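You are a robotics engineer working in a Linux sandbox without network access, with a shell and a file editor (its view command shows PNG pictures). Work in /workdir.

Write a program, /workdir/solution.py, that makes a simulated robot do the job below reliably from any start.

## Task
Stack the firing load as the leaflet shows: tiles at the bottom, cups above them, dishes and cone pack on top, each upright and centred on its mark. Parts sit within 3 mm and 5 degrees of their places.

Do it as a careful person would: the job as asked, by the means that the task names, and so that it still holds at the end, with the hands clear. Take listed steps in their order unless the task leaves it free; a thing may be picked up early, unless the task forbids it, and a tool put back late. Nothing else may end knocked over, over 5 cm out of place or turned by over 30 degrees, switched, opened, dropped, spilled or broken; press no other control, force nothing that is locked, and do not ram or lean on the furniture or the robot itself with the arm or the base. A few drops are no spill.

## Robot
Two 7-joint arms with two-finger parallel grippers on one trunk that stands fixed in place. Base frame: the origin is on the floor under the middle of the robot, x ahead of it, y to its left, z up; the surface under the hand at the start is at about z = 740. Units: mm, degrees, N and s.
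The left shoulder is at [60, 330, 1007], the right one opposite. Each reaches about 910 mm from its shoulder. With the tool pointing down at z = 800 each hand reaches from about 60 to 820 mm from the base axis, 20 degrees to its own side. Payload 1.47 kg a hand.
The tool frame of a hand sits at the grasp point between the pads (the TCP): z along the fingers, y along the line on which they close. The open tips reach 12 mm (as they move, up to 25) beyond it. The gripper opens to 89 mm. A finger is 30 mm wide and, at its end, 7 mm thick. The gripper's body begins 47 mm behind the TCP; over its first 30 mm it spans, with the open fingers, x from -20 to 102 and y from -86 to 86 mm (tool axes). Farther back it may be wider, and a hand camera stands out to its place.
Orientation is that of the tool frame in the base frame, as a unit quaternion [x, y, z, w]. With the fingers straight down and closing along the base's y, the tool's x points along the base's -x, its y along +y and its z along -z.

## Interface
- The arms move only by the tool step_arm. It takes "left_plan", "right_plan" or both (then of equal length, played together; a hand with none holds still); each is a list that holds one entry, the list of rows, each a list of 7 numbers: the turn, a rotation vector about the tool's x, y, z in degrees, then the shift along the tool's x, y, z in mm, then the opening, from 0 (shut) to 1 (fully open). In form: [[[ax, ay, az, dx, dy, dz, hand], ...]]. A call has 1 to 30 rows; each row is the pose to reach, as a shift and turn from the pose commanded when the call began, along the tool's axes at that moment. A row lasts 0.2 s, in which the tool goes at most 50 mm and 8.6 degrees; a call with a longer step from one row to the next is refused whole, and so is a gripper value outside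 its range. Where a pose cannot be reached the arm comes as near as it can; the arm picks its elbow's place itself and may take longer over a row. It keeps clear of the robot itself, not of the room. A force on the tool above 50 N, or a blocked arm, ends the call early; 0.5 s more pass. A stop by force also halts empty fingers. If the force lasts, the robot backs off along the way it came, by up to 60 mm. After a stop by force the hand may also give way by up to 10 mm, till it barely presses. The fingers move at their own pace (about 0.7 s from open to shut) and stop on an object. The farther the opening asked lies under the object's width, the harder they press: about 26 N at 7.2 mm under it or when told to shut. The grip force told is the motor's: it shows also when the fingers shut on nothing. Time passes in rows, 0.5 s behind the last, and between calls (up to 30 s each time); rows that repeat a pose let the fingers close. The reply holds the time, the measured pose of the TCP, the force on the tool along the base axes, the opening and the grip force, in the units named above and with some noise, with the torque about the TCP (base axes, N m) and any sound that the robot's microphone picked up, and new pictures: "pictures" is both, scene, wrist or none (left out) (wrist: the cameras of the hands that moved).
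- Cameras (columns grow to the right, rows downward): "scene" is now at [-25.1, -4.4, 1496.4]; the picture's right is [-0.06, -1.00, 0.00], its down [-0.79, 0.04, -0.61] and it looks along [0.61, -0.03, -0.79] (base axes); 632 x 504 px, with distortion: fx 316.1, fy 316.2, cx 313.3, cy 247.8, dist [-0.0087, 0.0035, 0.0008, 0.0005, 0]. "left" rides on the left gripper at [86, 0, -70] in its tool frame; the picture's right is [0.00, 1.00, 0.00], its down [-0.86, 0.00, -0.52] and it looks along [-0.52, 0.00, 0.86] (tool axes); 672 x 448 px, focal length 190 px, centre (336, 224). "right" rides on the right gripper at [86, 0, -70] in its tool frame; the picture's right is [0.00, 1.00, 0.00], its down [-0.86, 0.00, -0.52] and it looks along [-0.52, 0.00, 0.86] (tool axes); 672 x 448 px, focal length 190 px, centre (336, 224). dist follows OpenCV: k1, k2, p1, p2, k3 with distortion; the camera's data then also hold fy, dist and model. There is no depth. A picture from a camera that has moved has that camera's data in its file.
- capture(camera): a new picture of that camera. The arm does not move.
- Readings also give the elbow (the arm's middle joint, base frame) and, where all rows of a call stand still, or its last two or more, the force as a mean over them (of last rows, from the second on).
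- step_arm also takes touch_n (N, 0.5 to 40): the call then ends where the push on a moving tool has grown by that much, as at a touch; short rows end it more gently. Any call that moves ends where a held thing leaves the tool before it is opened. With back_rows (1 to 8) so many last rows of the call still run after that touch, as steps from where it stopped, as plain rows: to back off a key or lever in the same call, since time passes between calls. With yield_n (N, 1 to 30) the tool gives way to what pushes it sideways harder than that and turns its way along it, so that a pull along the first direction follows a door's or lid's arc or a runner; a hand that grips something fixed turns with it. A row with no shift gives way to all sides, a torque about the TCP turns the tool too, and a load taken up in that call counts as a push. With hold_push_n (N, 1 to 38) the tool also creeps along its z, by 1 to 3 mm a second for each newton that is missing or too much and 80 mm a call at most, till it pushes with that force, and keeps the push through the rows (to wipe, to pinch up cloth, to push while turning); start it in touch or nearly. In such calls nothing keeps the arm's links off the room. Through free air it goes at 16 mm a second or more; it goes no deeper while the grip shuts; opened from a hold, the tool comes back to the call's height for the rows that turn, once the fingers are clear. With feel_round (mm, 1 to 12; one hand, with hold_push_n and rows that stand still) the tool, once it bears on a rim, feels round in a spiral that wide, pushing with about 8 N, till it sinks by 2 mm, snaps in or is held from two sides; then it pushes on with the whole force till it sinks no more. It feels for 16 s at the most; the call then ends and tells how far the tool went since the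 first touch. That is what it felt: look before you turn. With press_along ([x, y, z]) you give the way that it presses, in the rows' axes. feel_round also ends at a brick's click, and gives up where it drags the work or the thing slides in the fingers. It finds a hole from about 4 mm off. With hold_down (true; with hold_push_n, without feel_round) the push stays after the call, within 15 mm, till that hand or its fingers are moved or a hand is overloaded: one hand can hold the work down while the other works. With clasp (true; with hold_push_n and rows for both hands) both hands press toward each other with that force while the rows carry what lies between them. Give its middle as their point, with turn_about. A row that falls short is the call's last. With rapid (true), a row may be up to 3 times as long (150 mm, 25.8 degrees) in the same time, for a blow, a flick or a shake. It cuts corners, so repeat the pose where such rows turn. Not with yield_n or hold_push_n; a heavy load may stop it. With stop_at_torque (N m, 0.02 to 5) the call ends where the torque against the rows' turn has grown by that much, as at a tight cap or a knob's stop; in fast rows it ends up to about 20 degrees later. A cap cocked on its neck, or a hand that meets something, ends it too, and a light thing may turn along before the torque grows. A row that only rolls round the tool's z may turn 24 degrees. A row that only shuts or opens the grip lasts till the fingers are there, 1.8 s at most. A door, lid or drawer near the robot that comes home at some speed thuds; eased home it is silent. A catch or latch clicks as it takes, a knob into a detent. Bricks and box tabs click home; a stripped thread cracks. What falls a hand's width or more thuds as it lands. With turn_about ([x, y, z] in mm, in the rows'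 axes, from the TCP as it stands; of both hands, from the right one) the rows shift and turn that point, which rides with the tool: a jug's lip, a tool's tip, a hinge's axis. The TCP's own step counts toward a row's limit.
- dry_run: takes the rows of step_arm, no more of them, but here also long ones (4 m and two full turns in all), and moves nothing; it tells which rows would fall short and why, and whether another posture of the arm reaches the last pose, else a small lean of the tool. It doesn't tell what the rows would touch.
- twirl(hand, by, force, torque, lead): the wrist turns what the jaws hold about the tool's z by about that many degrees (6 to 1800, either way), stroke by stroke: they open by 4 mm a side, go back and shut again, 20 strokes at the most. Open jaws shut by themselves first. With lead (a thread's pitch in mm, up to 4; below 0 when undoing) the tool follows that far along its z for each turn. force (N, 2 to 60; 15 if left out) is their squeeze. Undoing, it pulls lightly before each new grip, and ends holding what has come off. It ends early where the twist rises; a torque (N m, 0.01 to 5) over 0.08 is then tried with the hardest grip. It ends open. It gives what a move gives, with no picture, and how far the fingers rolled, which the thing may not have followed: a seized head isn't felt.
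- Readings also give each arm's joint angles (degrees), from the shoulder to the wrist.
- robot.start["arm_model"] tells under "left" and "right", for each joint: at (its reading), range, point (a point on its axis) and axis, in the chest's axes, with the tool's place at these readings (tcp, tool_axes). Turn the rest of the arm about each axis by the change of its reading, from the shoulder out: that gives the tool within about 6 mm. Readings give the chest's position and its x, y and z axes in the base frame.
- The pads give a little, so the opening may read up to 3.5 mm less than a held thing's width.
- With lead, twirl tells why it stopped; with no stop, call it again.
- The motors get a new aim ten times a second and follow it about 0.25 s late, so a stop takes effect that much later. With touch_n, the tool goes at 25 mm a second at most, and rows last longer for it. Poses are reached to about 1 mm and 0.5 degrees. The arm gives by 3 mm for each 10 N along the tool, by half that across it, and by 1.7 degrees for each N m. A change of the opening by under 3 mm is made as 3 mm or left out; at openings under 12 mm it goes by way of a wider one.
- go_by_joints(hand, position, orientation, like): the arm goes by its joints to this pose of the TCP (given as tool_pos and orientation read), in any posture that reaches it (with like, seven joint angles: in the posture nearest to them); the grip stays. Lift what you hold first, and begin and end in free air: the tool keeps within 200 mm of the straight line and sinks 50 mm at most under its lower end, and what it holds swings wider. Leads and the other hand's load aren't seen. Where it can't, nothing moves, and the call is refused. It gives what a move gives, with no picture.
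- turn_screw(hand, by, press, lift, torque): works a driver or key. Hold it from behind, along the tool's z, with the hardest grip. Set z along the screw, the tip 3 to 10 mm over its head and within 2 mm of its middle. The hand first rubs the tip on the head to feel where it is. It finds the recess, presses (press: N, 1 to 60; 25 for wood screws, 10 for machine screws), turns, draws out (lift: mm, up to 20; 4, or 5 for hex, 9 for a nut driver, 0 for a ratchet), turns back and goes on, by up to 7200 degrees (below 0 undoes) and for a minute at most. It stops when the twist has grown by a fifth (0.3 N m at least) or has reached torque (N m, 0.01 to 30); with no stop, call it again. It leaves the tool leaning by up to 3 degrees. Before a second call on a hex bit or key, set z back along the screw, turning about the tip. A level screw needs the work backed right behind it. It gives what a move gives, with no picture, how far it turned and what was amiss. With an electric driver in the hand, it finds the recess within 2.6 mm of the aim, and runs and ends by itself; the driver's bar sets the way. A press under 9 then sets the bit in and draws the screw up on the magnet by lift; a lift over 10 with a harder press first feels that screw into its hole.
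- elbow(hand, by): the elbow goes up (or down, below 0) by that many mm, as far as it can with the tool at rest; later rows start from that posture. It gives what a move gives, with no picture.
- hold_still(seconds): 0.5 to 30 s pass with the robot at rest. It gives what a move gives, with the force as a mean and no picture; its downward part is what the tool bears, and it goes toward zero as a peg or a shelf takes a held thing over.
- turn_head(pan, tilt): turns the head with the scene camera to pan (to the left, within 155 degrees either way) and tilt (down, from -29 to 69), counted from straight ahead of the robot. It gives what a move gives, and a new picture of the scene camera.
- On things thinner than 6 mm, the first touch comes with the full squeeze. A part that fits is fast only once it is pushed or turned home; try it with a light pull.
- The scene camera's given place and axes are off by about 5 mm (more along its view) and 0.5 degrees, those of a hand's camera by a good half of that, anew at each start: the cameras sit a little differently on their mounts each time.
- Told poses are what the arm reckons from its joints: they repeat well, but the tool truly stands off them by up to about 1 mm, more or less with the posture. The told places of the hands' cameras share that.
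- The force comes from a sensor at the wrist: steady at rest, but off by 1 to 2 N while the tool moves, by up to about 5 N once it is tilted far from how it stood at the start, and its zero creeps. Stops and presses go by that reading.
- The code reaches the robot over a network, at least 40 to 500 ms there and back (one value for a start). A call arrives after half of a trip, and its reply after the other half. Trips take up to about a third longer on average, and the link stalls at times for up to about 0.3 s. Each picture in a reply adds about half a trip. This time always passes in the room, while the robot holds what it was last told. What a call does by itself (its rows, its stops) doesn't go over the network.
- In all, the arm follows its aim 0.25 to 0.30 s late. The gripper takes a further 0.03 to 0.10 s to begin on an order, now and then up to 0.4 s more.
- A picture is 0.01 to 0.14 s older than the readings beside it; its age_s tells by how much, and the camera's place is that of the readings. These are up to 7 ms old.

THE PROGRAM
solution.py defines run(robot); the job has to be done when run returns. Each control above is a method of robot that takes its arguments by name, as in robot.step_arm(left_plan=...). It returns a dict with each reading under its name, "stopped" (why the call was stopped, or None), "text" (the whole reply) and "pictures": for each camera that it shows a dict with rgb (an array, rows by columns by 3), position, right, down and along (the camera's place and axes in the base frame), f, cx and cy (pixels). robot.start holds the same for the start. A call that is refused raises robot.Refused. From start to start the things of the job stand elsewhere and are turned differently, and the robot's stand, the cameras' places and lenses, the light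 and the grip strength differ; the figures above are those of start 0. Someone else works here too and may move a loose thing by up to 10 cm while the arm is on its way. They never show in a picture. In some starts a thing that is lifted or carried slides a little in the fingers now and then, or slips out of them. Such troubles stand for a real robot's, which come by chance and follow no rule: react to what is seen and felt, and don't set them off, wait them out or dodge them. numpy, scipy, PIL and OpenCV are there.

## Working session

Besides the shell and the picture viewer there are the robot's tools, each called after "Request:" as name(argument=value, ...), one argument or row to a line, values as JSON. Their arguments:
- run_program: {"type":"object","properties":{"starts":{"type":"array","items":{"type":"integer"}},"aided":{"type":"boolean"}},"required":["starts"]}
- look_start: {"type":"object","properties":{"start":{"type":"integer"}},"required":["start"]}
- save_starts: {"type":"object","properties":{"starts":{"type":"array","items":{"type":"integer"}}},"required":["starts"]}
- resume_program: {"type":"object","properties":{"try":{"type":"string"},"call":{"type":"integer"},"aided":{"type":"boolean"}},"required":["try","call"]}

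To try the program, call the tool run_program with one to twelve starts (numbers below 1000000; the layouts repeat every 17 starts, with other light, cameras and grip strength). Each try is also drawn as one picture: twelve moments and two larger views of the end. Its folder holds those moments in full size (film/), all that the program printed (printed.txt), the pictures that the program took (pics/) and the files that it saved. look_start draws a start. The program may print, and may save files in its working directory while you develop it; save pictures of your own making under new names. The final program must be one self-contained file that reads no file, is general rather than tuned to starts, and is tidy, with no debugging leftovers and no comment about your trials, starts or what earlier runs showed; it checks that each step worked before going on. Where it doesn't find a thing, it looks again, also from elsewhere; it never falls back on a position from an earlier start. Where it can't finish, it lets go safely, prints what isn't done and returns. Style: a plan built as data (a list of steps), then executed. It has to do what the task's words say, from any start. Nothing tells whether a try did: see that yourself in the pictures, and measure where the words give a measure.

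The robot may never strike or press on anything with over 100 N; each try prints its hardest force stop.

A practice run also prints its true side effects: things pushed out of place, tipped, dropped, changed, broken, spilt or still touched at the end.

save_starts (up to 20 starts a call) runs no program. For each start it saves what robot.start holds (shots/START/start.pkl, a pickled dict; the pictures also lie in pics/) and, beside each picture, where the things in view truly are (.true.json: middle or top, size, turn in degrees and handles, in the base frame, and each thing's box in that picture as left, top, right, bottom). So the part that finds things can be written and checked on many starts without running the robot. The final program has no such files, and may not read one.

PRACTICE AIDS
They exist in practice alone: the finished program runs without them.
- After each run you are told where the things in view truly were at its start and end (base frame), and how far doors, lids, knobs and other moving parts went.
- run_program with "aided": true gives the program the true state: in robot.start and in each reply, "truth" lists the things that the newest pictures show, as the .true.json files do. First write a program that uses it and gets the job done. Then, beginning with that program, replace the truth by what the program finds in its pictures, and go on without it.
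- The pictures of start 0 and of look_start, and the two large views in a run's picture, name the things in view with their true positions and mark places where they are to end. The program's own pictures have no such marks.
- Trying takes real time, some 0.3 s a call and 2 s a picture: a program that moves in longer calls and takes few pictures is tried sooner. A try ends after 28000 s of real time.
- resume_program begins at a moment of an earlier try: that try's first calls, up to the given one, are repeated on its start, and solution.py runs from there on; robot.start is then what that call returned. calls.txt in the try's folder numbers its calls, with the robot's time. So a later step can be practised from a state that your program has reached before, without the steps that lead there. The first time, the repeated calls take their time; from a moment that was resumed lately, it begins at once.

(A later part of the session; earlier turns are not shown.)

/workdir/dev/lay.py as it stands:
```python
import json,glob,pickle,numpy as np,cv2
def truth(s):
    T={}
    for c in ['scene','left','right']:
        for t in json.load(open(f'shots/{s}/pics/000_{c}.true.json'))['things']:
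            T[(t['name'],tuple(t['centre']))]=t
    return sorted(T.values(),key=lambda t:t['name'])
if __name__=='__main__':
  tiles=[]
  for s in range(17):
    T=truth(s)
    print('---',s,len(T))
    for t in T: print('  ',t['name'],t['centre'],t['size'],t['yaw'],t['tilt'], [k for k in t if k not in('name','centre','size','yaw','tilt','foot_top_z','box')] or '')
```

Request:
run_program(
  starts=[34,35,36,37,38,39,40,41,42,43,44,45],
  aided=true,
)

```text
start 34: the program ran to its end; ended at 804 s after 383 calls; force stops 0; side effects: none; picture: runs/012_start34/film.png
truly, at the start (base frame, mm): bottom kiln shelf middle [638.0, -74.0, 750.0], turned 88.0 degrees; unfired pink tile middle [497.0, -259.0, 744.0], turned 92.0 degrees; unfired pink tile middle [548.0, -435.0, 744.0], turned -68.0 degrees; short kiln prop middle [639.0, 164.0, 761.0], turned 167.0 degrees; short kiln prop middle [487.0, 87.0, 761.0], turned -170.0 degrees; short kiln prop middle [421.0, 86.0, 761.0], turned -56.0 degrees; slotted kiln shelf middle [631.0, 293.0, 745.0], turned -11.0 degrees; unfired teal cup middle [516.0, -89.0, 762.0], turned -83.0 degrees; unfired teal cup middle [566.0, -257.0, 762.0], turned 107.0 degrees; tall kiln prop middle [386.0, 172.0, 776.0], turned -58.0 degrees; tall kiln prop middle [452.0, 358.0, 776.0], turned 141.0 degrees; tall kiln prop middle [568.0, 134.0, 776.0], turned -58.0 degrees; slotted kiln shelf middle [778.0, -327.0, 745.0], turned -5.0 degrees; unfired yellow dish middle [557.0, -341.0, 750.0], turned -26.0 degrees; unfired yellow dish middle [660.0, -467.0, 750.0], turned -46.0 degrees; cone pack middle [516.0, 17.0, 758.0], turned 1.0 degrees
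truly, at the end (base frame, mm): bottom kiln shelf middle [638.0, -74.0, 750.0], turned 88.0 degrees; unfired pink tile middle [640.0, -16.0, 758.0], turned 88.0 degrees; unfired pink tile middle [636.0, -133.0, 758.0], turned -2.0 degrees; short kiln prop middle [581.0, -150.0, 775.0], turned -172.0 degrees; short kiln prop middle [587.0, 6.0, 775.0], turned -58.0 degrees; slotted kiln shelf middle [638.0, -75.0, 851.0], turned 88.0 degrees; unfired teal cup middle [636.0, -133.0, 812.0], turned -85.0 degrees; unfired teal cup middle [640.0, -15.0, 812.0], turned 105.0 degrees; tall kiln prop middle [582.0, -150.0, 826.0], turned -60.0 degrees; tall kiln prop middle [691.0, -76.0, 826.0], turned 139.0 degrees; tall kiln prop middle [587.0, 6.0, 826.0], turned -60.0 degrees; slotted kiln shelf middle [637.0, -74.0, 785.0], turned 88.0 degrees; unfired yellow dish middle [557.0, -341.0, 750.0], turned -26.0 degrees; unfired yellow dish middle [660.0, -467.0, 750.0], turned -46.0 degrees; cone pack middle [516.0, 17.0, 758.0], turned 1.0 degrees; corner button middle [579.0, 522.0, 749.0], turned -90.0 degrees
SETBACK the first tile on the bottom shelf - the tile is not between the fingers
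SLID tile pic 38 over [ 1.2 -2.   2.1] 1 88.0
SLID slotted shelf pic 122 over [ 2.  -1.   6.9] 8 88.0
SLID slotted shelf pic 123 aligned [0.6 0.4 0.2] 8 88.0
SETBACK the cone pack on the top shelf - the fingers met something on the way down to the cone pack
SETBACK the cone pack on the top shelf - the fingers met something on the way down to the cone pack
SETBACK the cone pack on the top shelf - the fingers met something on the way down to the cone pack
DONE 14 of 18
cpu 83 pictures 153

start 35: the program ran to its end; ended at 747 s after 391 calls; force stops 0; side effects: none; picture: runs/012_start35/film.png
truly, at the start (base frame, mm): bottom kiln shelf middle [588.0, -4.0, 750.0], turned 165.0 degrees; unfired pink tile middle [368.0, -199.0, 744.0], turned 21.0 degrees; unfired pink tile middle [399.0, -321.0, 744.0], turned -132.0 degrees; short kiln prop middle [411.0, -122.0, 761.0], turned 126.0 degrees; short kiln prop middle [361.0, 252.0, 761.0], turned -103.0 degrees; short kiln prop middle [437.0, 130.0, 761.0], turned -65.0 degrees; slotted kiln shelf middle [614.0, 247.0, 745.0], turned -90.0 degrees; unfired teal cup middle [470.0, -159.0, 762.0], turned -100.0 degrees; unfired teal cup middle [477.0, -273.0, 762.0], turned -91.0 degrees; tall kiln prop middle [496.0, 297.0, 776.0], turned -167.0 degrees; tall kiln prop middle [359.0, 361.0, 776.0], turned -82.0 degrees; tall kiln prop middle [389.0, 102.0, 776.0], turned -169.0 degrees; slotted kiln shelf middle [604.0, -254.0, 745.0], turned -83.0 degrees; unfired yellow dish middle [443.0, -462.0, 750.0], turned 45.0 degrees; unfired yellow dish middle [628.0, -465.0, 750.0], turned -158.0 degrees; cone pack middle [358.0, -69.0, 758.0], turned 78.0 degrees
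truly, at the end (base frame, mm): bottom kiln shelf middle [588.0, -4.0, 750.0], turned 165.0 degrees; unfired pink tile middle [647.0, -20.0, 758.0], turned -15.0 degrees; short kiln prop middle [649.0, -78.0, 775.0], turned 81.0 degrees; short kiln prop middle [498.0, -36.0, 775.0], turned -103.0 degrees; short kiln prop middle [602.0, 47.0, 775.0], turned -64.0 degrees; slotted kiln shelf middle [588.0, -5.0, 785.0], turned 165.0 degrees; unfired teal cup middle [645.0, -21.0, 812.0], turned -101.0 degrees; unfired teal cup middle [532.0, 10.0, 812.0], turned -92.0 degrees; tall kiln prop middle [603.0, 48.0, 826.0], turned -167.0 degrees; tall kiln prop middle [499.0, -36.0, 826.0], turned -82.0 degrees; tall kiln prop middle [649.0, -78.0, 826.0], turned -170.0 degrees; slotted kiln shelf middle [590.0, -4.0, 851.0], turned 165.0 degrees; unfired yellow dish middle [645.0, -21.0, 866.0], turned 45.0 degrees; unfired yellow dish middle [532.0, 10.0, 866.0], turned -158.0 degrees; cone pack middle [574.0, -57.0, 874.0], turned 164.0 degrees; corner button middle [529.0, 522.0, 749.0], turned -90.0 degrees
OFF the second short prop on its peg [-2.8  0.1 -0.1] 0 [0.4 0. ]
REOPENED the first cup on the middle shelf True (2.6980617063473846, 0.0)
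SETBACK the check of the middle shelf - something is off its place
OFF the top shelf on the tall props [ 1.9  1.8 -0.1] 0 [2.2 0.2]
DONE 18 of 18
cpu 70 pictures 160

start 36: the program ran to its end; ended at 724 s after 380 calls; force stops 0; side effects: none; picture: runs/012_start36/film.png
truly, at the start (base frame, mm): bottom kiln shelf middle [655.0, 103.0, 750.0], turned 80.0 degrees; unfired pink tile middle [414.0, -76.0, 744.0], turned 156.0 degrees; unfired pink tile middle [425.0, -191.0, 744.0], turned -20.0 degrees; short kiln prop middle [493.0, 229.0, 761.0], turned 54.0 degrees; short kiln prop middle [454.0, 96.0, 761.0], turned 167.0 degrees; short kiln prop middle [491.0, 408.0, 761.0], turned 161.0 degrees; slotted kiln shelf middle [666.0, 356.0, 745.0], turned -83.0 degrees; unfired teal cup middle [497.0, -81.0, 762.0], turned 26.0 degrees; unfired teal cup middle [524.0, -186.0, 762.0], turned 129.0 degrees; tall kiln prop middle [384.0, 266.0, 776.0], turned 112.0 degrees; tall kiln prop middle [527.0, 80.0, 776.0], turned -15.0 degrees; tall kiln prop middle [510.0, 318.0, 776.0], turned -103.0 degrees; slotted kiln shelf middle [663.0, -142.0, 745.0], turned -87.0 degrees; unfired yellow dish middle [404.0, -358.0, 750.0], turned 77.0 degrees; unfired yellow dish middle [569.0, -329.0, 750.0], turned -125.0 degrees; cone pack middle [457.0, 17.0, 758.0], turned -63.0 degrees
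truly, at the end (base frame, mm): bottom kiln shelf middle [655.0, 103.0, 750.0], turned 80.0 degrees; unfired pink tile middle [645.0, 44.0, 758.0], turned 170.0 degrees; short kiln prop middle [589.0, 34.0, 775.0], turned 171.0 degrees; short kiln prop middle [616.0, 188.0, 775.0], turned 167.0 degrees; slotted kiln shelf middle [657.0, 101.0, 785.0], turned 80.0 degrees; tall kiln prop middle [710.0, 92.0, 826.0], turned 102.0 degrees; tall kiln prop middle [590.0, 34.0, 826.0], turned -25.0 degrees; tall kiln prop middle [616.0, 188.0, 826.0], turned -97.0 degrees; slotted kiln shelf middle [656.0, 102.0, 851.0], turned 80.0 degrees; unfired yellow dish middle [667.0, 160.0, 866.0], turned 127.0 degrees; unfired yellow dish middle [647.0, 45.0, 866.0], turned -121.0 degrees; cone pack middle [603.0, 112.0, 874.0], turned 80.0 degrees; grooved post middle [481.0, -690.0, 804.0], turned -90.0 degrees; corner button middle [579.0, 572.0, 749.0], turned -90.0 degrees; grooved post middle [543.0, -690.0, 804.0], turned 0.0 degrees; square rim middle [609.0, -555.0, 746.0], turned -87.0 degrees
SETBACK the second cup on the middle shelf - the cup is not where it was
DONE 18 of 18
cpu 64 pictures 151

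start 37: the program ran to its end; ended at 972 s after 365 calls; force stops 0; side effects: none; picture: runs/012_start37/film.png
truly, at the start (base frame, mm): bottom kiln shelf middle [640.0, -93.0, 750.0], turned -91.0 degrees; unfired pink tile middle [483.0, -241.0, 744.0], turned 88.0 degrees; unfired pink tile middle [448.0, -311.0, 744.0], turned -96.0 degrees; short kiln prop middle [459.0, -100.0, 761.0], turned 117.0 degrees; short kiln prop middle [522.0, 213.0, 761.0], turned 75.0 degrees; short kiln prop middle [542.0, 136.0, 761.0], turned 125.0 degrees; slotted kiln shelf middle [712.0, 210.0, 745.0], turned -76.0 degrees; unfired teal cup middle [520.0, -154.0, 762.0], turned -80.0 degrees; unfired teal cup middle [569.0, -298.0, 762.0], turned -110.0 degrees; tall kiln prop middle [513.0, 321.0, 776.0], turned 166.0 degrees; tall kiln prop middle [474.0, 136.0, 776.0], turned -24.0 degrees; tall kiln prop middle [510.0, -37.0, 776.0], turned -25.0 degrees; slotted kiln shelf middle [702.0, -314.0, 745.0], turned -99.0 degrees; unfired yellow dish middle [492.0, -422.0, 750.0], turned -85.0 degrees; unfired yellow dish middle [576.0, -392.0, 750.0], turned -90.0 degrees; cone pack middle [527.0, 77.0, 758.0], turned 8.0 degrees
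truly, at the end (base frame, mm): bottom kiln shelf middle [640.0, -93.0, 750.0], turned -91.0 degrees; unfired pink tile middle [642.0, -33.0, 758.0], turned 89.0 degrees; unfired pink tile middle [640.0, -152.0, 758.0], turned -92.0 degrees; short kiln prop middle [697.0, -15.0, 775.0], turned 115.0 degrees; short kiln prop middle [587.0, -92.0, 775.0], turned 98.0 degrees; short kiln prop middle [692.0, -172.0, 775.0], turned 168.0 degrees; slotted kiln shelf middle [712.0, 210.0, 745.0], turned -76.0 degrees; unfired teal cup middle [498.0, -202.0, 762.0], turned -30.0 degrees; unfired teal cup middle [643.0, -33.0, 812.0], turned -118.0 degrees; tall kiln prop middle [513.0, 321.0, 776.0], turned 166.0 degrees; tall kiln prop middle [474.0, 136.0, 776.0], turned -24.0 degrees; tall kiln prop middle [510.0, -37.0, 776.0], turned -25.0 degrees; slotted kiln shelf middle [640.0, -92.0, 785.0], turned -92.0 degrees; unfired yellow dish middle [492.0, -422.0, 750.0], turned -85.0 degrees; unfired yellow dish middle [576.0, -392.0, 750.0], turned -90.0 degrees; cone pack middle [527.0, 77.0, 758.0], turned 8.0 degrees
SETBACK the third short prop on its peg - the short prop is not where it was
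SETBACK the first cup on the middle shelf - the right hand stopped on its way: stopped in row 4 (right hand): the held thing left the tool; the commanded pose is now the measured one
UNFOUND unfired teal cup [498.0, -202.0, 762.0] -30.0 87 119
UNFOUND unfired teal cup [498.0, -202.0, 762.0] -30.0 87 119
SLID cup pic 104 over [ 0.2 -1.7 22.4] 1 -117.0
SETBACK the second cup on the middle shelf - no cup is to be seen
UNFOUND unfired teal cup [498.0, -202.0, 762.0] -30.0 87 229
UNFOUND unfired teal cup [498.0, -202.0, 762.0] -30.0 87 229
SETBACK the second cup on the middle shelf - no cup is to be seen
UNFOUND unfired teal cup [498.0, -202.0, 762.0] -30.0 87 229
UNFOUND unfired teal cup [498.0, -202.0, 762.0] -30.0 87 229
SETBACK the second cup on the middle shelf - no cup is to be seen
DONE 8 of 18
cpu 168 pictures 148

start 38: the program ran to its end; ended at 1009 s after 521 calls; force stops 0; side effects: none; picture: runs/012_start38/film.png
truly, at the start (base frame, mm): bottom kiln shelf middle [632.0, 173.0, 750.0], turned -77.0 degrees; unfired pink tile middle [448.0, -11.0, 744.0], turned -96.0 degrees; unfired pink tile middle [376.0, -160.0, 744.0], turned 170.0 degrees; short kiln prop middle [486.0, 260.0, 761.0], turned -102.0 degrees; short kiln prop middle [424.0, 275.0, 761.0], turned 96.0 degrees; short kiln prop middle [558.0, 436.0, 761.0], turned -21.0 degrees; slotted kiln shelf middle [680.0, 436.0, 745.0], turned 90.0 degrees; unfired teal cup middle [520.0, 12.0, 762.0], turned 18.0 degrees; unfired teal cup middle [459.0, -128.0, 762.0], turned 33.0 degrees; tall kiln prop middle [386.0, 324.0, 776.0], turned 89.0 degrees; tall kiln prop middle [473.0, 203.0, 776.0], turned -125.0 degrees; tall kiln prop middle [500.0, 359.0,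 776.0], turned -78.0 degrees; slotted kiln shelf middle [686.0, -182.0, 745.0], turned -11.0 degrees; unfired yellow dish middle [407.0, -261.0, 750.0], turned 154.0 degrees; unfired yellow dish middle [512.0, -235.0, 750.0], turned -180.0 degrees; cone pack middle [451.0, 115.0, 758.0], turned 19.0 degrees
truly, at the end (base frame, mm): bottom kiln shelf middle [632.0, 173.0, 750.0], turned -77.0 degrees; short kiln prop middle [579.0, 161.0, 775.0], turned -119.0 degrees; slotted kiln shelf middle [633.0, 174.0, 785.0], turned -76.0 degrees; unfired teal cup middle [619.0, 231.0, 812.0], turned 16.0 degrees; unfired teal cup middle [646.0, 119.0, 812.0], turned 32.0 degrees; tall kiln prop middle [703.0, 111.0, 826.0], turned -126.0 degrees; tall kiln prop middle [580.0, 161.0, 826.0], turned -79.0 degrees; slotted kiln shelf middle [631.0, 175.0, 851.0], turned -76.0 degrees; unfired yellow dish middle [619.0, 230.0, 866.0], turned 153.0 degrees; unfired yellow dish middle [648.0, 119.0, 866.0], turned -151.0 degrees; cone pack middle [682.0, 188.0, 874.0], turned -76.0 degrees; grooved post middle [481.0, -590.0, 804.0], turned -90.0 degrees; grooved post middle [543.0, -590.0, 804.0], turned 0.0 degrees; grooved post middle [605.0, -590.0, 804.0], turned -90.0 degrees; square rim middle [609.0, -455.0, 746.0], turned -87.0 degrees; peg stand middle [574.0, -590.0, 757.0], turned -90.0 degrees
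SLID tile pic 16 over [ 0.8 -1.9  3.7] 1 -77.0
OFF the second tile on the bottom shelf [ 0.8 -3.1 -0. ] 0 [0.6 0. ]
EARLY short prop then -0.39999999999997726 [0.1 0.1 0.7]
SLID short prop pic 42 aligned [ 0.8 -2.2 -1.7] 0 -53.0
SLID cup pic 75 over [-0.2 -2.9 -1. ] 0 32.0
SLID tall prop pic 83 over [ 0.3 -2.5 -1.6] 1 90.0
SLID tall prop pic 92 aligned [ 0.9 -2.4 -1.5] 0 -126.0
RELAY slotted shelf [ 685.99 -182.39  739.8 ] [600.  -80.  739.8] 0.0 1.0526729466047346
SLID dish pic 130 lifted [ 3.   0.1 -0.8] 0 154.0
SLID dish pic 138 lifted [ 3.8 -1.  -0.7] 0 -180.0
REOPENED the first dish on the top shelf True (2.5851826468432035, 0.0)
REOPENED the second dish on the top shelf True (3.33911030231908, 0.0)
SETBACK the check of the top shelf - something is off its place
UNFOUND unfired yellow dish [619.0, 230.0, 866.0] 153.0 0 999
UNFOUND unfired yellow dish [648.0, 119.0, 866.0] -151.0 0 999
UNFOUND unfired yellow dish [619.0, 230.0, 866.0] 153.0 0 999
UNFOUND unfired yellow dish [648.0, 119.0, 866.0] -151.0 0 999
SETBACK the first dish on the top shelf - no dish is to be seen
UNFOUND unfired yellow dish [619.0, 230.0, 866.0] 153.0 0 999
UNFOUND unfired yellow dish [648.0, 119.0, 866.0] -151.0 0 999
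UNFOUND unfired yellow dish [619.0, 230.0, 866.0] 153.0 0 999
UNFOUND unfired yellow dish [648.0, 119.0, 866.0] -151.0 0 999
SETBACK the first dish on the top shelf - no dish is to be seen
UNFOUND unfired yellow dish [619.0, 230.0, 866.0] 153.0 0 999
UNFOUND unfired yellow dish [648.0, 119.0, 866.0] -151.0 0 999
UNFOUND unfired yellow dish [619.0, 230.0, 866.0] 153.0 0 999
UNFOUND unfired yellow dish [648.0, 119.0, 866.0] -151.0 0 999
SETBACK the first dish on the top shelf - no dish is to be seen
DONE 15 of 18
cpu 82 pictures 205

start 39: the program ran to its end; ended at 1109 s after 495 calls; force stops 0; side effects: none; picture: runs/012_start39/film.png
truly, at the start (base frame, mm): bottom kiln shelf middle [511.0, -67.0, 750.0], turned -167.0 degrees; unfired pink tile middle [353.0, -228.0, 744.0], turned 36.0 degrees; unfired pink tile middle [501.0, -358.0, 744.0], turned 23.0 degrees; short kiln prop middle [335.0, -85.0, 761.0], turned -120.0 degrees; short kiln prop middle [468.0, 60.0, 761.0], turned -130.0 degrees; short kiln prop middle [346.0, 51.0, 761.0], turned 167.0 degrees; slotted kiln shelf middle [696.0, 269.0, 745.0], turned 0.0 degrees; unfired teal cup middle [447.0, -217.0, 762.0], turned -64.0 degrees; unfired teal cup middle [385.0, -306.0, 762.0], turned 104.0 degrees; tall kiln prop middle [503.0, 166.0, 776.0], turned 51.0 degrees; tall kiln prop middle [615.0, 66.0, 776.0], turned -131.0 degrees; tall kiln prop middle [550.0, 255.0, 776.0], turned -159.0 degrees; slotted kiln shelf middle [625.0, -311.0, 745.0], turned -90.0 degrees; unfired yellow dish middle [423.0, -474.0, 750.0], turned 30.0 degrees; unfired yellow dish middle [523.0, -513.0, 750.0], turned -44.0 degrees; cone pack middle [325.0, -141.0, 758.0], turned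 177.0 degrees
truly, at the end (base frame, mm): bottom kiln shelf middle [511.0, -68.0, 750.0], turned -167.0 degrees; unfired pink tile middle [569.0, -55.0, 758.0], turned 13.0 degrees; short kiln prop middle [600.0, -104.0, 775.0], turned -122.0 degrees; short kiln prop middle [447.0, -138.0, 775.0], turned -133.0 degrees; slotted kiln shelf middle [511.0, -67.0, 851.0], turned -167.0 degrees; unfired teal cup middle [571.0, -54.0, 812.0], turned -66.0 degrees; unfired teal cup middle [454.0, -81.0, 812.0], turned 102.0 degrees; tall kiln prop middle [600.0, -103.0, 826.0], turned 48.0 degrees; tall kiln prop middle [500.0, -15.0, 826.0], turned -134.0 degrees; tall kiln prop middle [447.0, -138.0, 826.0], turned -162.0 degrees; slotted kiln shelf middle [511.0, -67.0, 785.0], turned -167.0 degrees; unfired yellow dish middle [569.0, -53.0, 866.0], turned 27.0 degrees; unfired yellow dish middle [455.0, -80.0, 866.0], turned -46.0 degrees; cone pack middle [523.0, -118.0, 874.0], turned -166.0 degrees; corner button middle [529.0, 472.0, 749.0], turned -90.0 degrees; corner button middle [589.0, 472.0, 749.0], turned -90.0 degrees
OFF the first cup on the middle shelf [ 2.5 -0.8 -0.7] 0 [1. 0.]
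OFF the second tall prop on its spigot [ 3.2  0.5 -0.7] 0 [2.1 0. ]
SLID slotted shelf pic 108 over [-1.6 -0.1  3.9] 1 -167.0
OFF the second dish on the top shelf [ 2.3 -1.  -0.7] 0 [1.3 0. ]
REOPENED the cone pack on the top shelf True (2.5459217983295273, 1.9925798920757813)
SETBACK the check of the top shelf - something is off its place
UNFOUND cone pack [523.0, -118.0, 874.0] -166.0 0 999
UNFOUND cone pack [523.0, -118.0, 874.0] -166.0 0 999
SETBACK the cone pack on the top shelf - no cone pack is to be seen
UNFOUND cone pack [523.0, -118.0, 874.0] -166.0 0 999
UNFOUND cone pack [523.0, -118.0, 874.0] -166.0 0 999
SETBACK the cone pack on the top shelf - no cone pack is to be seen
UNFOUND cone pack [523.0, -118.0, 874.0] -166.0 0 999
UNFOUND cone pack [523.0, -118.0, 874.0] -166.0 0 999
SETBACK the cone pack on the top shelf - no cone pack is to be seen
DONE 16 of 18
cpu 122 pictures 198

start 40: the program ran to its end; ended at 775 s after 354 calls; force stops 0; side effects: none; picture: runs/012_start40/film.png
truly, at the start (base frame, mm): bottom kiln shelf middle [596.0, 23.0, 750.0], turned -8.0 degrees; unfired pink tile middle [384.0, -135.0, 744.0], turned -83.0 degrees; unfired pink tile middle [353.0, -215.0, 744.0], turned 176.0 degrees; short kiln prop middle [441.0, 274.0, 761.0], turned 142.0 degrees; short kiln prop middle [392.0, 232.0, 761.0], turned -15.0 degrees; short kiln prop middle [342.0, 254.0, 761.0], turned -38.0 degrees; slotted kiln shelf middle [606.0, 258.0, 745.0], turned -91.0 degrees; unfired teal cup middle [622.0, -123.0, 762.0], turned 82.0 degrees; unfired teal cup middle [457.0, -128.0, 762.0], turned -120.0 degrees; tall kiln prop middle [412.0, 71.0, 776.0], turned 150.0 degrees; tall kiln prop middle [439.0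, 151.0, 776.0], turned 75.0 degrees; tall kiln prop middle [448.0, 399.0, 776.0], turned -158.0 degrees; slotted kiln shelf middle [649.0, -308.0, 745.0], turned -177.0 degrees; unfired yellow dish middle [430.0, -260.0, 750.0], turned 112.0 degrees; unfired yellow dish middle [396.0, -393.0, 750.0], turned -25.0 degrees; cone pack middle [427.0, -22.0, 758.0], turned 94.0 degrees
truly, at the end (base frame, mm): bottom kiln shelf middle [596.0, 23.0, 750.0], turned -8.0 degrees; short kiln prop middle [588.0, -31.0, 775.0], turned -26.0 degrees; slotted kiln shelf middle [595.0, 22.0, 785.0], turned -8.0 degrees; unfired teal cup middle [537.0, 30.0, 812.0], turned 88.0 degrees; unfired teal cup middle [654.0, 14.0, 812.0], turned -113.0 degrees; tall kiln prop middle [588.0, -31.0, 826.0], turned 158.0 degrees; tall kiln prop middle [680.0, 66.0, 826.0], turned 82.0 degrees; tall kiln prop middle [525.0, 86.0, 826.0], turned -147.0 degrees; slotted kiln shelf middle [594.0, 23.0, 851.0], turned -8.0 degrees; unfired yellow dish middle [430.0, -260.0, 750.0], turned 112.0 degrees; unfired yellow dish middle [396.0, -393.0, 750.0], turned -25.0 degrees; cone pack middle [427.0, -22.0, 758.0], turned 94.0 degrees; corner button middle [529.0, 572.0, 749.0], turned -90.0 degrees; grooved post middle [431.0, -690.0, 804.0], turned -90.0 degrees; square rim middle [559.0, -555.0, 746.0], turned -87.0 degrees; grooved post middle [493.0, -690.0, 804.0], turned 0.0 degrees
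SLID slotted shelf pic 58 over [-0.3  0.5  3.6] 0 -8.0
SETBACK the cone pack on the top shelf - no hand can bring the cone pack to its place
SETBACK the cone pack on the top shelf - no hand can bring the cone pack to its place
SETBACK the cone pack on the top shelf - no hand can bring the cone pack to its place
DONE 14 of 18
cpu 69 pictures 136

start 41: the program ran to its end; ended at 712 s after 382 calls; force stops 0; side effects: none; picture: runs/012_start41/film.png
truly, at the start (base frame, mm): bottom kiln shelf middle [622.0, 31.0, 750.0], turned 83.0 degrees; unfired pink tile middle [461.0, -174.0, 744.0], turned 96.0 degrees; unfired pink tile middle [415.0, -253.0, 744.0], turned 22.0 degrees; short kiln prop middle [474.0, 110.0, 761.0], turned -88.0 degrees; short kiln prop middle [433.0, 10.0, 761.0], turned -117.0 degrees; short kiln prop middle [492.0, 4.0, 761.0], turned -161.0 degrees; slotted kiln shelf middle [648.0, 261.0, 745.0], turned 169.0 degrees; unfired teal cup middle [530.0, -150.0, 762.0], turned -89.0 degrees; unfired teal cup middle [523.0, -290.0, 762.0], turned -90.0 degrees; tall kiln prop middle [423.0, -50.0, 776.0], turned 64.0 degrees; tall kiln prop middle [484.0, 187.0, 776.0], turned -107.0 degrees; tall kiln prop middle [424.0, 91.0, 776.0], turned -20.0 degrees; slotted kiln shelf middle [664.0, -221.0, 745.0], turned -84.0 degrees; unfired yellow dish middle [542.0, -475.0, 750.0], turned 85.0 degrees; unfired yellow dish middle [512.0, -368.0, 750.0], turned -134.0 degrees; cone pack middle [402.0, -112.0, 758.0], turned -5.0 degrees
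truly, at the end (base frame, mm): bottom kiln shelf middle [622.0, 31.0, 750.0], turned 83.0 degrees; unfired pink tile middle [616.0, -27.0, 758.0], turned 83.0 degrees; short kiln prop middle [578.0, 115.0, 775.0], turned 0.0 degrees; short kiln prop middle [559.0, -40.0, 775.0], turned -152.0 degrees; slotted kiln shelf middle [623.0, 31.0, 785.0], turned 83.0 degrees; unfired teal cup middle [616.0, -28.0, 812.0], turned -76.0 degrees; tall kiln prop middle [560.0, -40.0, 826.0], turned 57.0 degrees; tall kiln prop middle [579.0, 115.0, 826.0], turned -114.0 degrees; tall kiln prop middle [677.0, 25.0, 826.0], turned -15.0 degrees; slotted kiln shelf middle [623.0, 31.0, 851.0], turned 83.0 degrees; unfired yellow dish middle [630.0, 90.0, 866.0], turned 138.0 degrees; unfired yellow dish middle [617.0, -28.0, 866.0], turned -126.0 degrees; cone pack middle [571.0, 37.0, 874.0], turned 84.0 degrees; corner button middle [579.0, 522.0, 749.0], turned -90.0 degrees; corner button middle [639.0, 522.0, 749.0], turned -90.0 degrees; grooved post middle [481.0, -740.0, 804.0], turned -90.0 degrees
SLID tall prop pic 98 over [ 0.1 -0.7  3.2] 0 -15.0
SETBACK the top shelf on the tall props - the slotted shelf is not where it was
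SLID dish pic 137 over [ 0.8 -0.3 -3.3] 1 -126.0
DONE 18 of 18
cpu 64 pictures 151

start 42: the program ran to its end; ended at 654 s after 358 calls; force stops 0; side effects: none; picture: runs/012_start42/film.png
truly, at the start (base frame, mm): bottom kiln shelf middle [580.0, -2.0, 750.0], turned -91.0 degrees; unfired pink tile middle [352.0, -164.0, 744.0], turned -8.0 degrees; unfired pink tile middle [354.0, -277.0, 744.0], turned 12.0 degrees; short kiln prop middle [374.0, -96.0, 761.0], turned -26.0 degrees; short kiln prop middle [414.0, 276.0, 761.0], turned -8.0 degrees; short kiln prop middle [505.0, 139.0, 761.0], turned 11.0 degrees; slotted kiln shelf middle [557.0, 292.0, 745.0], turned 53.0 degrees; unfired teal cup middle [467.0, -171.0, 762.0], turned -142.0 degrees; unfired teal cup middle [481.0, -276.0, 762.0], turned -126.0 degrees; tall kiln prop middle [393.0, 136.0, 776.0], turned -108.0 degrees; tall kiln prop middle [540.0, -202.0, 776.0], turned -46.0 degrees; tall kiln prop middle [371.0, 46.0, 776.0], turned 68.0 degrees; slotted kiln shelf middle [664.0, -365.0, 745.0], turned 100.0 degrees; unfired yellow dish middle [440.0, -458.0, 750.0], turned -145.0 degrees; unfired yellow dish middle [530.0, -387.0, 750.0], turned -78.0 degrees; cone pack middle [432.0, 78.0, 758.0], turned 93.0 degrees
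truly, at the end (base frame, mm): bottom kiln shelf middle [580.0, -2.0, 750.0], turned -91.0 degrees; unfired pink tile middle [579.0, -61.0, 758.0], turned -1.0 degrees; unfired pink tile middle [581.0, 56.0, 758.0], turned -1.0 degrees; short kiln prop middle [526.0, 0.0, 775.0], turned -54.0 degrees; short kiln prop middle [633.0, -80.0, 775.0], turned 71.0 degrees; slotted kiln shelf middle [581.0, -1.0, 785.0], turned -91.0 degrees; unfired teal cup middle [581.0, -60.0, 812.0], turned -126.0 degrees; tall kiln prop middle [637.0, 76.0, 826.0], turned -97.0 degrees; tall kiln prop middle [633.0, -80.0, 826.0], turned -47.0 degrees; tall kiln prop middle [527.0, 0.0, 826.0], turned 67.0 degrees; slotted kiln shelf middle [580.0, 0.0, 851.0], turned -91.0 degrees; unfired yellow dish middle [580.0, -59.0, 866.0], turned -117.0 degrees; unfired yellow dish middle [581.0, 59.0, 866.0], turned -78.0 degrees; cone pack middle [634.0, -1.0, 874.0], turned -91.0 degrees; corner button middle [529.0, 522.0, 749.0], turned -90.0 degrees; corner button middle [589.0, 522.0, 749.0], turned -90.0 degrees
EARLY short prop then 3.800000000000068 [-0.4  0.5 -0.3]
EARLY short prop then -0.10000000000002274 [ 0.   0.1 -0.1]
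EARLY tall prop then 0.10000000000002274 [-0.6 -0.2  0.2]
DONE 18 of 18
cpu 48 pictures 141

start 43: the program ran to its end; ended at 628 s after 333 calls; force stops 0; side effects: none; picture: runs/012_start43/film.png
truly, at the start (base frame, mm): bottom kiln shelf middle [594.0, 67.0, 750.0], turned -174.0 degrees; unfired pink tile middle [420.0, -177.0, 744.0], turned 47.0 degrees; unfired pink tile middle [408.0, -265.0, 744.0], turned 43.0 degrees; short kiln prop middle [643.0, -107.0, 761.0], turned 106.0 degrees; short kiln prop middle [530.0, 203.0, 761.0], turned -147.0 degrees; short kiln prop middle [406.0, 171.0, 761.0], turned 32.0 degrees; slotted kiln shelf middle [651.0, 306.0, 745.0], turned 91.0 degrees; unfired teal cup middle [529.0, -152.0, 762.0], turned -120.0 degrees; unfired teal cup middle [545.0, -275.0, 762.0], turned -127.0 degrees; tall kiln prop middle [619.0, -53.0, 776.0], turned -10.0 degrees; tall kiln prop middle [472.0, -74.0, 776.0], turned -57.0 degrees; tall kiln prop middle [456.0, 118.0, 776.0], turned 76.0 degrees; slotted kiln shelf middle [679.0, -286.0, 745.0], turned 88.0 degrees; unfired yellow dish middle [407.0, -427.0, 750.0], turned 88.0 degrees; unfired yellow dish middle [497.0, -401.0, 750.0], turned 52.0 degrees; cone pack middle [391.0, -40.0, 758.0], turned 9.0 degrees
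truly, at the end (base frame, mm): bottom kiln shelf middle [594.0, 67.0, 750.0], turned -174.0 degrees; short kiln prop middle [522.0, 5.0, 775.0], turned 37.0 degrees; slotted kiln shelf middle [593.0, 79.0, 841.0], turned -174.0 degrees; unfired teal cup middle [653.0, 77.0, 815.0], turned -115.0 degrees; unfired teal cup middle [536.0, 65.0, 815.0], turned -122.0 degrees; tall kiln prop middle [677.0, 28.0, 828.0], turned -3.0 degrees; tall kiln prop middle [571.0, 198.0, 752.0], turned -125.0 degrees; tall kiln prop middle [522.0, 12.0, 827.0], turned 112.0 degrees; slotted kiln shelf middle [594.0, 67.0, 785.0], turned -174.0 degrees; unfired yellow dish middle [407.0, -427.0, 750.0], turned 88.0 degrees; unfired yellow dish middle [497.0, -401.0, 750.0], turned 52.0 degrees; cone pack middle [520.0, -80.0, 758.0], turned -1.0 degrees; leaflet middle [884.0, 44.0, 873.0], turned -91.0 degrees; corner button middle [579.0, 522.0, 749.0], turned -90.0 degrees; corner button middle [639.0, 522.0, 749.0], turned -90.0 degrees; cross rail middle [669.0, 580.0, 748.0], turned -178.0 degrees
EARLY tall prop then -0.10000000000013642 [-0.2  0.2  1.4]
OFF the top shelf on the tall props [ -1.4  12.4 -10.3] 12 [0. 0.]
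SETBACK the cone pack on the top shelf - the stack is not where it was
Traceback (most recent call last):
  File "solution.py", line 1504, in run
    job.place(step) if isinstance(step, Place) else job.review(step)
    ~~~~~~~~~^^^^^^
  File "solution.py", line 1463, in place
    self.measure_stack([picture])
    ~~~~~~~~~~~~~~~~~~^^^^^^^^^^^
  File "solution.py", line 1309, in measure_stack
    raise Setback("the stack is not where it was")
<run_path>.Setback: the stack is not where it was

During handling of the above exception, another exception occurred:

Traceback (most recent call last):
  File "solution.py", line 1595, in run
    try: _run(robot)
         ~~~~^^^^^^^
  File "solution.py", line 1510, in run
    job.recover()
    ~~~~~~~~~~~^^
  File "solution.py", line 1494, in recover
    self.survey()
    ~~~~~~~~~~~^^
  File "solution.py", line 1264, in survey
    if not self.take_stock(pictures):
           ~~~~~~~~~~~~~~~^^^^^^^^^^
  File "solution.py", line 1271, in take_stock
    self.measure_stack(self.nearest(pictures, self.base), 8.0)
    ~~~~~~~~~~~~~~~~~~^^^^^^^^^^^^^^^^^^^^^^^^^^^^^^^^^^^^^^^^
  File "solution.py", line 1309, in measure_stack
    raise Setback("the stack is not where it was")
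<run_path>.Setback: the stack is not where it was

cpu 49 pictures 133

start 44: the program ran to its end; ended at 676 s after 382 calls; force stops 0; side effects: none; picture: runs/012_start44/film.png
truly, at the start (base frame, mm): bottom kiln shelf middle [578.0, 84.0, 750.0], turned -91.0 degrees; unfired pink tile middle [393.0, 19.0, 744.0], turned -55.0 degrees; unfired pink tile middle [377.0, -86.0, 744.0], turned 107.0 degrees; short kiln prop middle [428.0, 370.0, 761.0], turned 131.0 degrees; short kiln prop middle [465.0, 178.0, 761.0], turned -131.0 degrees; short kiln prop middle [350.0, 242.0, 761.0], turned 107.0 degrees; slotted kiln shelf middle [603.0, 289.0, 745.0], turned -180.0 degrees; unfired teal cup middle [454.0, -71.0, 762.0], turned 50.0 degrees; unfired teal cup middle [450.0, -183.0, 762.0], turned 103.0 degrees; tall kiln prop middle [371.0, 459.0, 776.0], turned 152.0 degrees; tall kiln prop middle [393.0, 305.0, 776.0], turned 39.0 degrees; tall kiln prop middle [398.0, 256.0, 776.0], turned 127.0 degrees; slotted kiln shelf middle [604.0, -195.0, 745.0], turned -90.0 degrees; unfired yellow dish middle [357.0, -234.0, 750.0], turned -18.0 degrees; unfired yellow dish middle [455.0, -323.0, 750.0], turned 144.0 degrees; cone pack middle [389.0, 183.0, 758.0], turned 31.0 degrees
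truly, at the end (base frame, mm): bottom kiln shelf middle [578.0, 84.0, 750.0], turned -91.0 degrees; unfired pink tile middle [578.0, 25.0, 758.0], turned -91.0 degrees; short kiln prop middle [525.0, 85.0, 775.0], turned 130.0 degrees; short kiln prop middle [632.0, 5.0, 775.0], turned -133.0 degrees; slotted kiln shelf middle [578.0, 84.0, 851.0], turned -91.0 degrees; tall kiln prop middle [634.0, 162.0, 826.0], turned 137.0 degrees; tall kiln prop middle [632.0, 6.0, 826.0], turned -37.0 degrees; tall kiln prop middle [525.0, 85.0, 826.0], turned 127.0 degrees; slotted kiln shelf middle [578.0, 84.0, 785.0], turned -91.0 degrees; unfired yellow dish middle [580.0, 143.0, 866.0], turned -19.0 degrees; unfired yellow dish middle [579.0, 25.0, 866.0], turned 144.0 degrees; cone pack middle [631.0, 82.0, 874.0], turned -92.0 degrees; grooved post middle [431.0, -640.0, 804.0], turned -90.0 degrees; grooved post middle [493.0, -640.0, 804.0], turned 0.0 degrees; square rim middle [559.0, -505.0, 746.0], turned -87.0 degrees; grooved post middle [555.0, -640.0, 804.0], turned -90.0 degrees
SETBACK the first cup on the middle shelf - the cup is not where it was
DONE 18 of 18
cpu 62 pictures 151

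start 45: the program ran to its end; ended at 742 s after 333 calls; force stops 0; side effects: none; picture: runs/012_start45/film.png
truly, at the start (base frame, mm): bottom kiln shelf middle [598.0, 55.0, 750.0], turned -108.0 degrees; unfired pink tile middle [436.0, -145.0, 744.0], turned -141.0 degrees; unfired pink tile middle [429.0, -246.0, 744.0], turned -131.0 degrees; short kiln prop middle [407.0, 164.0, 761.0], turned -78.0 degrees; short kiln prop middle [602.0, 224.0, 761.0], turned 157.0 degrees; short kiln prop middle [447.0, 71.0, 761.0], turned -62.0 degrees; slotted kiln shelf middle [673.0, 350.0, 745.0], turned 164.0 degrees; unfired teal cup middle [644.0, -141.0, 762.0], turned -116.0 degrees; unfired teal cup middle [531.0, -151.0, 762.0], turned -90.0 degrees; tall kiln prop middle [499.0, 426.0, 776.0], turned 91.0 degrees; tall kiln prop middle [523.0, 332.0, 776.0], turned -168.0 degrees; tall kiln prop middle [394.0, 56.0, 776.0], turned -19.0 degrees; slotted kiln shelf middle [683.0, -319.0, 745.0], turned -36.0 degrees; unfired yellow dish middle [497.0, -392.0, 750.0], turned 151.0 degrees; unfired yellow dish middle [504.0, -238.0, 750.0], turned -89.0 degrees; cone pack middle [432.0, -41.0, 758.0], turned 90.0 degrees
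truly, at the end (base frame, mm): bottom kiln shelf middle [598.0, 55.0, 750.0], turned -108.0 degrees; unfired pink tile middle [581.0, -1.0, 758.0], turned 162.0 degrees; short kiln prop middle [627.0, -35.0, 775.0], turned 124.0 degrees; short kiln prop middle [547.0, 72.0, 775.0], turned -49.0 degrees; slotted kiln shelf middle [600.0, 55.0, 851.0], turned -107.0 degrees; unfired teal cup middle [582.0, -1.0, 812.0], turned -106.0 degrees; tall kiln prop middle [548.0, 72.0, 826.0], turned 90.0 degrees; tall kiln prop middle [627.0, -35.0, 826.0], turned 159.0 degrees; tall kiln prop middle [675.0, 113.0, 826.0], turned -11.0 degrees; slotted kiln shelf middle [600.0, 56.0, 785.0], turned -107.0 degrees; unfired yellow dish middle [497.0, -392.0, 750.0], turned 151.0 degrees; unfired yellow dish middle [504.0, -238.0, 750.0], turned -89.0 degrees; cone pack middle [650.0, 38.0, 874.0], turned -107.0 degrees; leaflet middle [823.0, 26.0, 873.0], turned -90.0 degrees; grooved post middle [481.0, -690.0, 804.0], turned -90.0 degrees; grooved post middle [543.0, -690.0, 804.0], turned 0.0 degrees
EARLY short prop then 0.8000000000000682 [ 0.  -0.3  1. ]
SETBACK the second cup on the middle shelf - the cup is not where it was
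SLID tall prop pic 97 aligned [ 0.9 -0.1  3.6] 0 -11.0
SLID tall prop pic 112 over [0.3 0.2 4.3] 0 90.0
EARLY tall prop then -0.3396197666038461 [ 0.4 -0.9  0.7]
SLID slotted shelf pic 123 over [ 1.3 -0.5  5.4] 0 -108.0
SLID cone pack pic 131 over [ 1.5 -0.8  3.1] 1 -107.0
SETBACK the first dish on the top shelf - the left hand has no free way
Traceback (most recent call last):
  File "solution.py", line 1504, in run
    job.place(step) if isinstance(step, Place) else job.review(step)
    ~~~~~~~~~^^^^^^
  File "solution.py", line 1453, in place
    self.pick(thing, route)
    ~~~~~~~~~^^^^^^^^^^^^^^
  File "solution.py", line 1383, in pick
    self.travel(hand, shifted(grip(), hover_height(kind) * UP))
    ~~~~~~~~~~~^^^^^^^^^^^^^^^^^^^^^^^^^^^^^^^^^^^^^^^^^^^^^^^^
  File "solution.py", line 1221, in travel
    hand.go(*way(hand, target, Relief(self.table, [hand.held])))
             ~~~^^^^^^^^^^^^^^^^^^^^^^^^^^^^^^^^^^^^^^^^^^^^^^^
  File "solution.py", line 1126, in way
    raise Setback(f"the {hand.name} hand has no free way")
<run_path>.Setback: the left hand has no free way

During handling of the above exception, another exception occurred:

Traceback (most recent call last):
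  File "solution.py", line 1595, in run
    try: _run(robot)
         ~~~~^^^^^^^
  File "solution.py", line 1510, in run
    job.recover()
    ~~~~~~~~~~~^^
  File "solution.py", line 1494, in recover
    self.survey()
    ~~~~~~~~~~~^^
  File "solution.py", line 1263, in survey
    pictures = pictures or self.look_round(VIEWS)
                           ~~~~~~~~~~~~~~~^^^^^^^
  File "solution.py", line 1248, in look_round
    self.travel(hand, station)
    ~~~~~~~~~~~^^^^^^^^^^^^^^^
  File "solution.py", line 1221, in travel
    hand.go(*way(hand, target, Relief(self.table, [hand.held])))
             ~~~^^^^^^^^^^^^^^^^^^^^^^^^^^^^^^^^^^^^^^^^^^^^^^^
  File "solution.py", line 1126, in way
    raise Setback(f"the {hand.name} hand has no free way")
<run_path>.Setback: the left hand has no free way

cpu 65 pictures 135
```

```bash
cd /workdir; ls runs | grep 012; python3 dev/moves.py runs/012_start{34,35,36,37,38,39,40,41,42,43,44,45} 2>&1 | cut -c1-230 | head -70; grep -h calibrated runs/012_*/notes.txt
```

```text
012_start34
012_start35
012_start36
012_start37
012_start38
012_start39
012_start40
012_start41
012_start42
012_start43
012_start44
012_start45
runs/012_start34 pic 12 hover -> 13 round unfired pink tile [548.0, -435.0, 744.0] -68.0 -> [478.0, -490.0, 744.0] -66.0 0 tool [ 547. -436.  811.] [ 548. -436.  765.]
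runs/012_start36 pic 69 after -> 70 hover unfired teal cup [524.0, -186.0, 762.0] 129.0 -> [480.0, -101.0, 762.0] 129.0 0 tool [646.  43. 881.] [ 523. -185.  829.]
runs/012_start37 pic 43 after -> 44 hover short kiln prop [522.0, 213.0, 761.0] 75.0 -> [519.0, 157.0, 761.0] 70.0 0 tool [ 693. -172.  844.] [522. 213. 830.]
runs/012_start37 pic 78 lifted -> 79 dropped unfired teal cup [519.0, -154.0, 777.0] -80.0 -> [498.0, -202.0, 762.0] -30.0 87 tool [ 521. -153.  797.] [ 559. -117.  853.]
runs/012_start38 pic 33 aligned -> 34 stuck short kiln prop [668.0, 263.0, 784.0] -101.0 -> [667.0, 262.0, 779.0] -101.0 0 tool [669. 264. 793.] [668. 264. 787.]
runs/012_start41 pic 103 review -> 104 hover slotted kiln shelf [664.0, -221.0, 745.0] -84.0 -> [607.0, -225.0, 745.0] -84.0 0 tool [614.  32. 890.] [ 664. -221.  812.]
runs/012_start42 pic 33 aligned -> 34 stuck short kiln prop [636.0, 75.0, 784.0] -27.0 -> [636.0, 75.0, 780.0] -27.0 0 tool [636.  74. 794.] [635.  74. 790.]
runs/012_start42 pic 35 down -> 36 after short kiln prop [636.0, 75.0, 779.0] -27.0 -> [635.0, 74.0, 775.0] -29.0 0 tool [635.  74. 789.] [635.  74. 849.]
runs/012_start42 pic 42 aligned -> 43 stuck short kiln prop [633.0, -80.0, 785.0] 71.0 -> [633.0, -80.0, 779.0] 71.0 0 tool [633. -80. 794.] [633. -80. 789.]
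runs/012_start42 pic 85 aligned -> 86 stuck tall kiln prop [637.0, 77.0, 835.0] -97.0 -> [637.0, 76.0, 830.0] -97.0 0 tool [637.  76. 846.] [637.  75. 840.]
runs/012_start43 pic 99 aligned -> 100 stuck tall kiln prop [589.0, 121.0, 835.0] -51.0 -> [589.0, 120.0, 830.0] -51.0 0 tool [590. 121. 845.] [590. 120. 840.]
runs/012_start43 pic 104 review -> 105 hover tall kiln prop [589.0, 120.0, 826.0] -51.0 -> [571.0, 198.0, 752.0] -125.0 90 tool [585.  67. 890.] [650. 306. 812.]
runs/012_start43 pic 111 down -> 112 after slotted kiln shelf [594.0, 67.0, 851.0] -174.0 -> [593.0, 79.0, 841.0] -174.0 12 tool [594.  67. 874.] [594.  67. 919.]
runs/012_start43 pic 111 down -> 112 after unfired teal cup [653.0, 72.0, 812.0] -115.0 -> [653.0, 77.0, 815.0] -115.0 12 tool [594.  67. 874.] [594.  67. 919.]
runs/012_start43 pic 111 down -> 112 after unfired teal cup [537.0, 60.0, 812.0] -121.0 -> [536.0, 65.0, 815.0] -122.0 12 tool [594.  67. 874.] [594.  67. 919.]
runs/012_start43 pic 111 down -> 112 after tall kiln prop [678.0, 21.0, 826.0] -4.0 -> [677.0, 28.0, 828.0] -3.0 12 tool [594.  67. 874.] [594.  67. 919.]
runs/012_start43 pic 111 down -> 112 after tall kiln prop [522.0, 5.0, 826.0] 112.0 -> [522.0, 12.0, 827.0] 112.0 11 tool [594.  67. 874.] [594.  67. 919.]
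runs/012_start44 pic 61 after -> 62 hover unfired teal cup [454.0, -71.0, 762.0] 50.0 -> [374.0, -18.0, 762.0] 49.0 0 tool [578.  86. 853.] [455. -70. 830.]
runs/012_start45 pic 33 aligned -> 34 stuck short kiln prop [675.0, 113.0, 783.0] -81.0 -> [674.0, 113.0, 779.0] -81.0 0 tool [675. 112. 793.] [674. 112. 789.]
runs/012_start45 pic 70 after -> 71 hover unfired teal cup [644.0, -141.0, 762.0] -116.0 -> [587.0, -133.0, 762.0] -119.0 0 tool [618. 110. 880.] [ 644. -141.  829.]
runs/012_start45 pic 113 aligned -> 114 stuck tall kiln prop [548.0, 72.0, 834.0] 90.0 -> [548.0, 72.0, 830.0] 90.0 0 tool [550.  71. 849.] [550.  71. 844.]
calibrated 739.80 [ 1.98  1.17 -1.83 -0.26 -0.17  0.16] [-0.38 -0.01  0.15 -0.28 -0.07 -0.23] 25 0.27
calibrated 740.09 [-0.92 -0.15  2.1   0.13 -0.03  0.09] [ 2.16  0.88  5.   -0.08  0.15 -0.06] 28 0.38
calibrated 740.37 [ 5.43 -0.26  6.26 -0.07 -0.1   0.23] [ 3.98  3.58  4.45 -0.32 -0.05 -0.15] 26 0.24
calibrated 740.56 [-1.07  1.17 -1.9   0.07 -0.02 -0.38] [-0.31  0.43  3.16 -0.01  0.1   0.06] 27 0.25
calibrated 739.80 [ 4.9   2.48 -1.47 -0.05 -0.37  0.65] [0.85 2.82 2.4  0.2  0.39 0.06] 25 0.40
calibrated 740.66 [-0.06  0.16 -1.05 -0.08  0.03 -0.39] [-2.75 -1.21  0.11  0.04  0.06 -0.02] 24 0.29
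calibrated 740.68 [-0.   -0.18  5.75 -0.05  0.16 -0.12] [-1.4   1.33  2.2   0.16  0.21  0.09] 27 0.20
calibrated 739.83 [ 0.38 -1.2  -1.35 -0.04 -0.07 -0.19] [ 4.32 -1.58  4.84 -0.02 -0.21  0.3 ] 28 0.26
calibrated 741.13 [-2.49 -0.19 -4.82  0.03 -0.03 -0.18] [ 0.2   1.77  1.36 -0.06 -0.15 -0.22] 25 0.22
calibrated 740.27 [-0.79 -0.14  1.73 -0.17  0.12  0.1 ] [ 2.27  0.44 -5.54 -0.18  0.14  0.04] 24 0.15
calibrated 740.48 [-0.11  0.6   3.68  0.15 -0.01  0.08] [ 1.47  3.17  2.45 -0.3   0.02  0.05] 28 0.19
calibrated 740.53 [-0.62 -1.25  2.86  0.24 -0.06  0.07] [-0.22 -0.85  0.86 -0.19 -0.12 -0.06] 23 0.25
```

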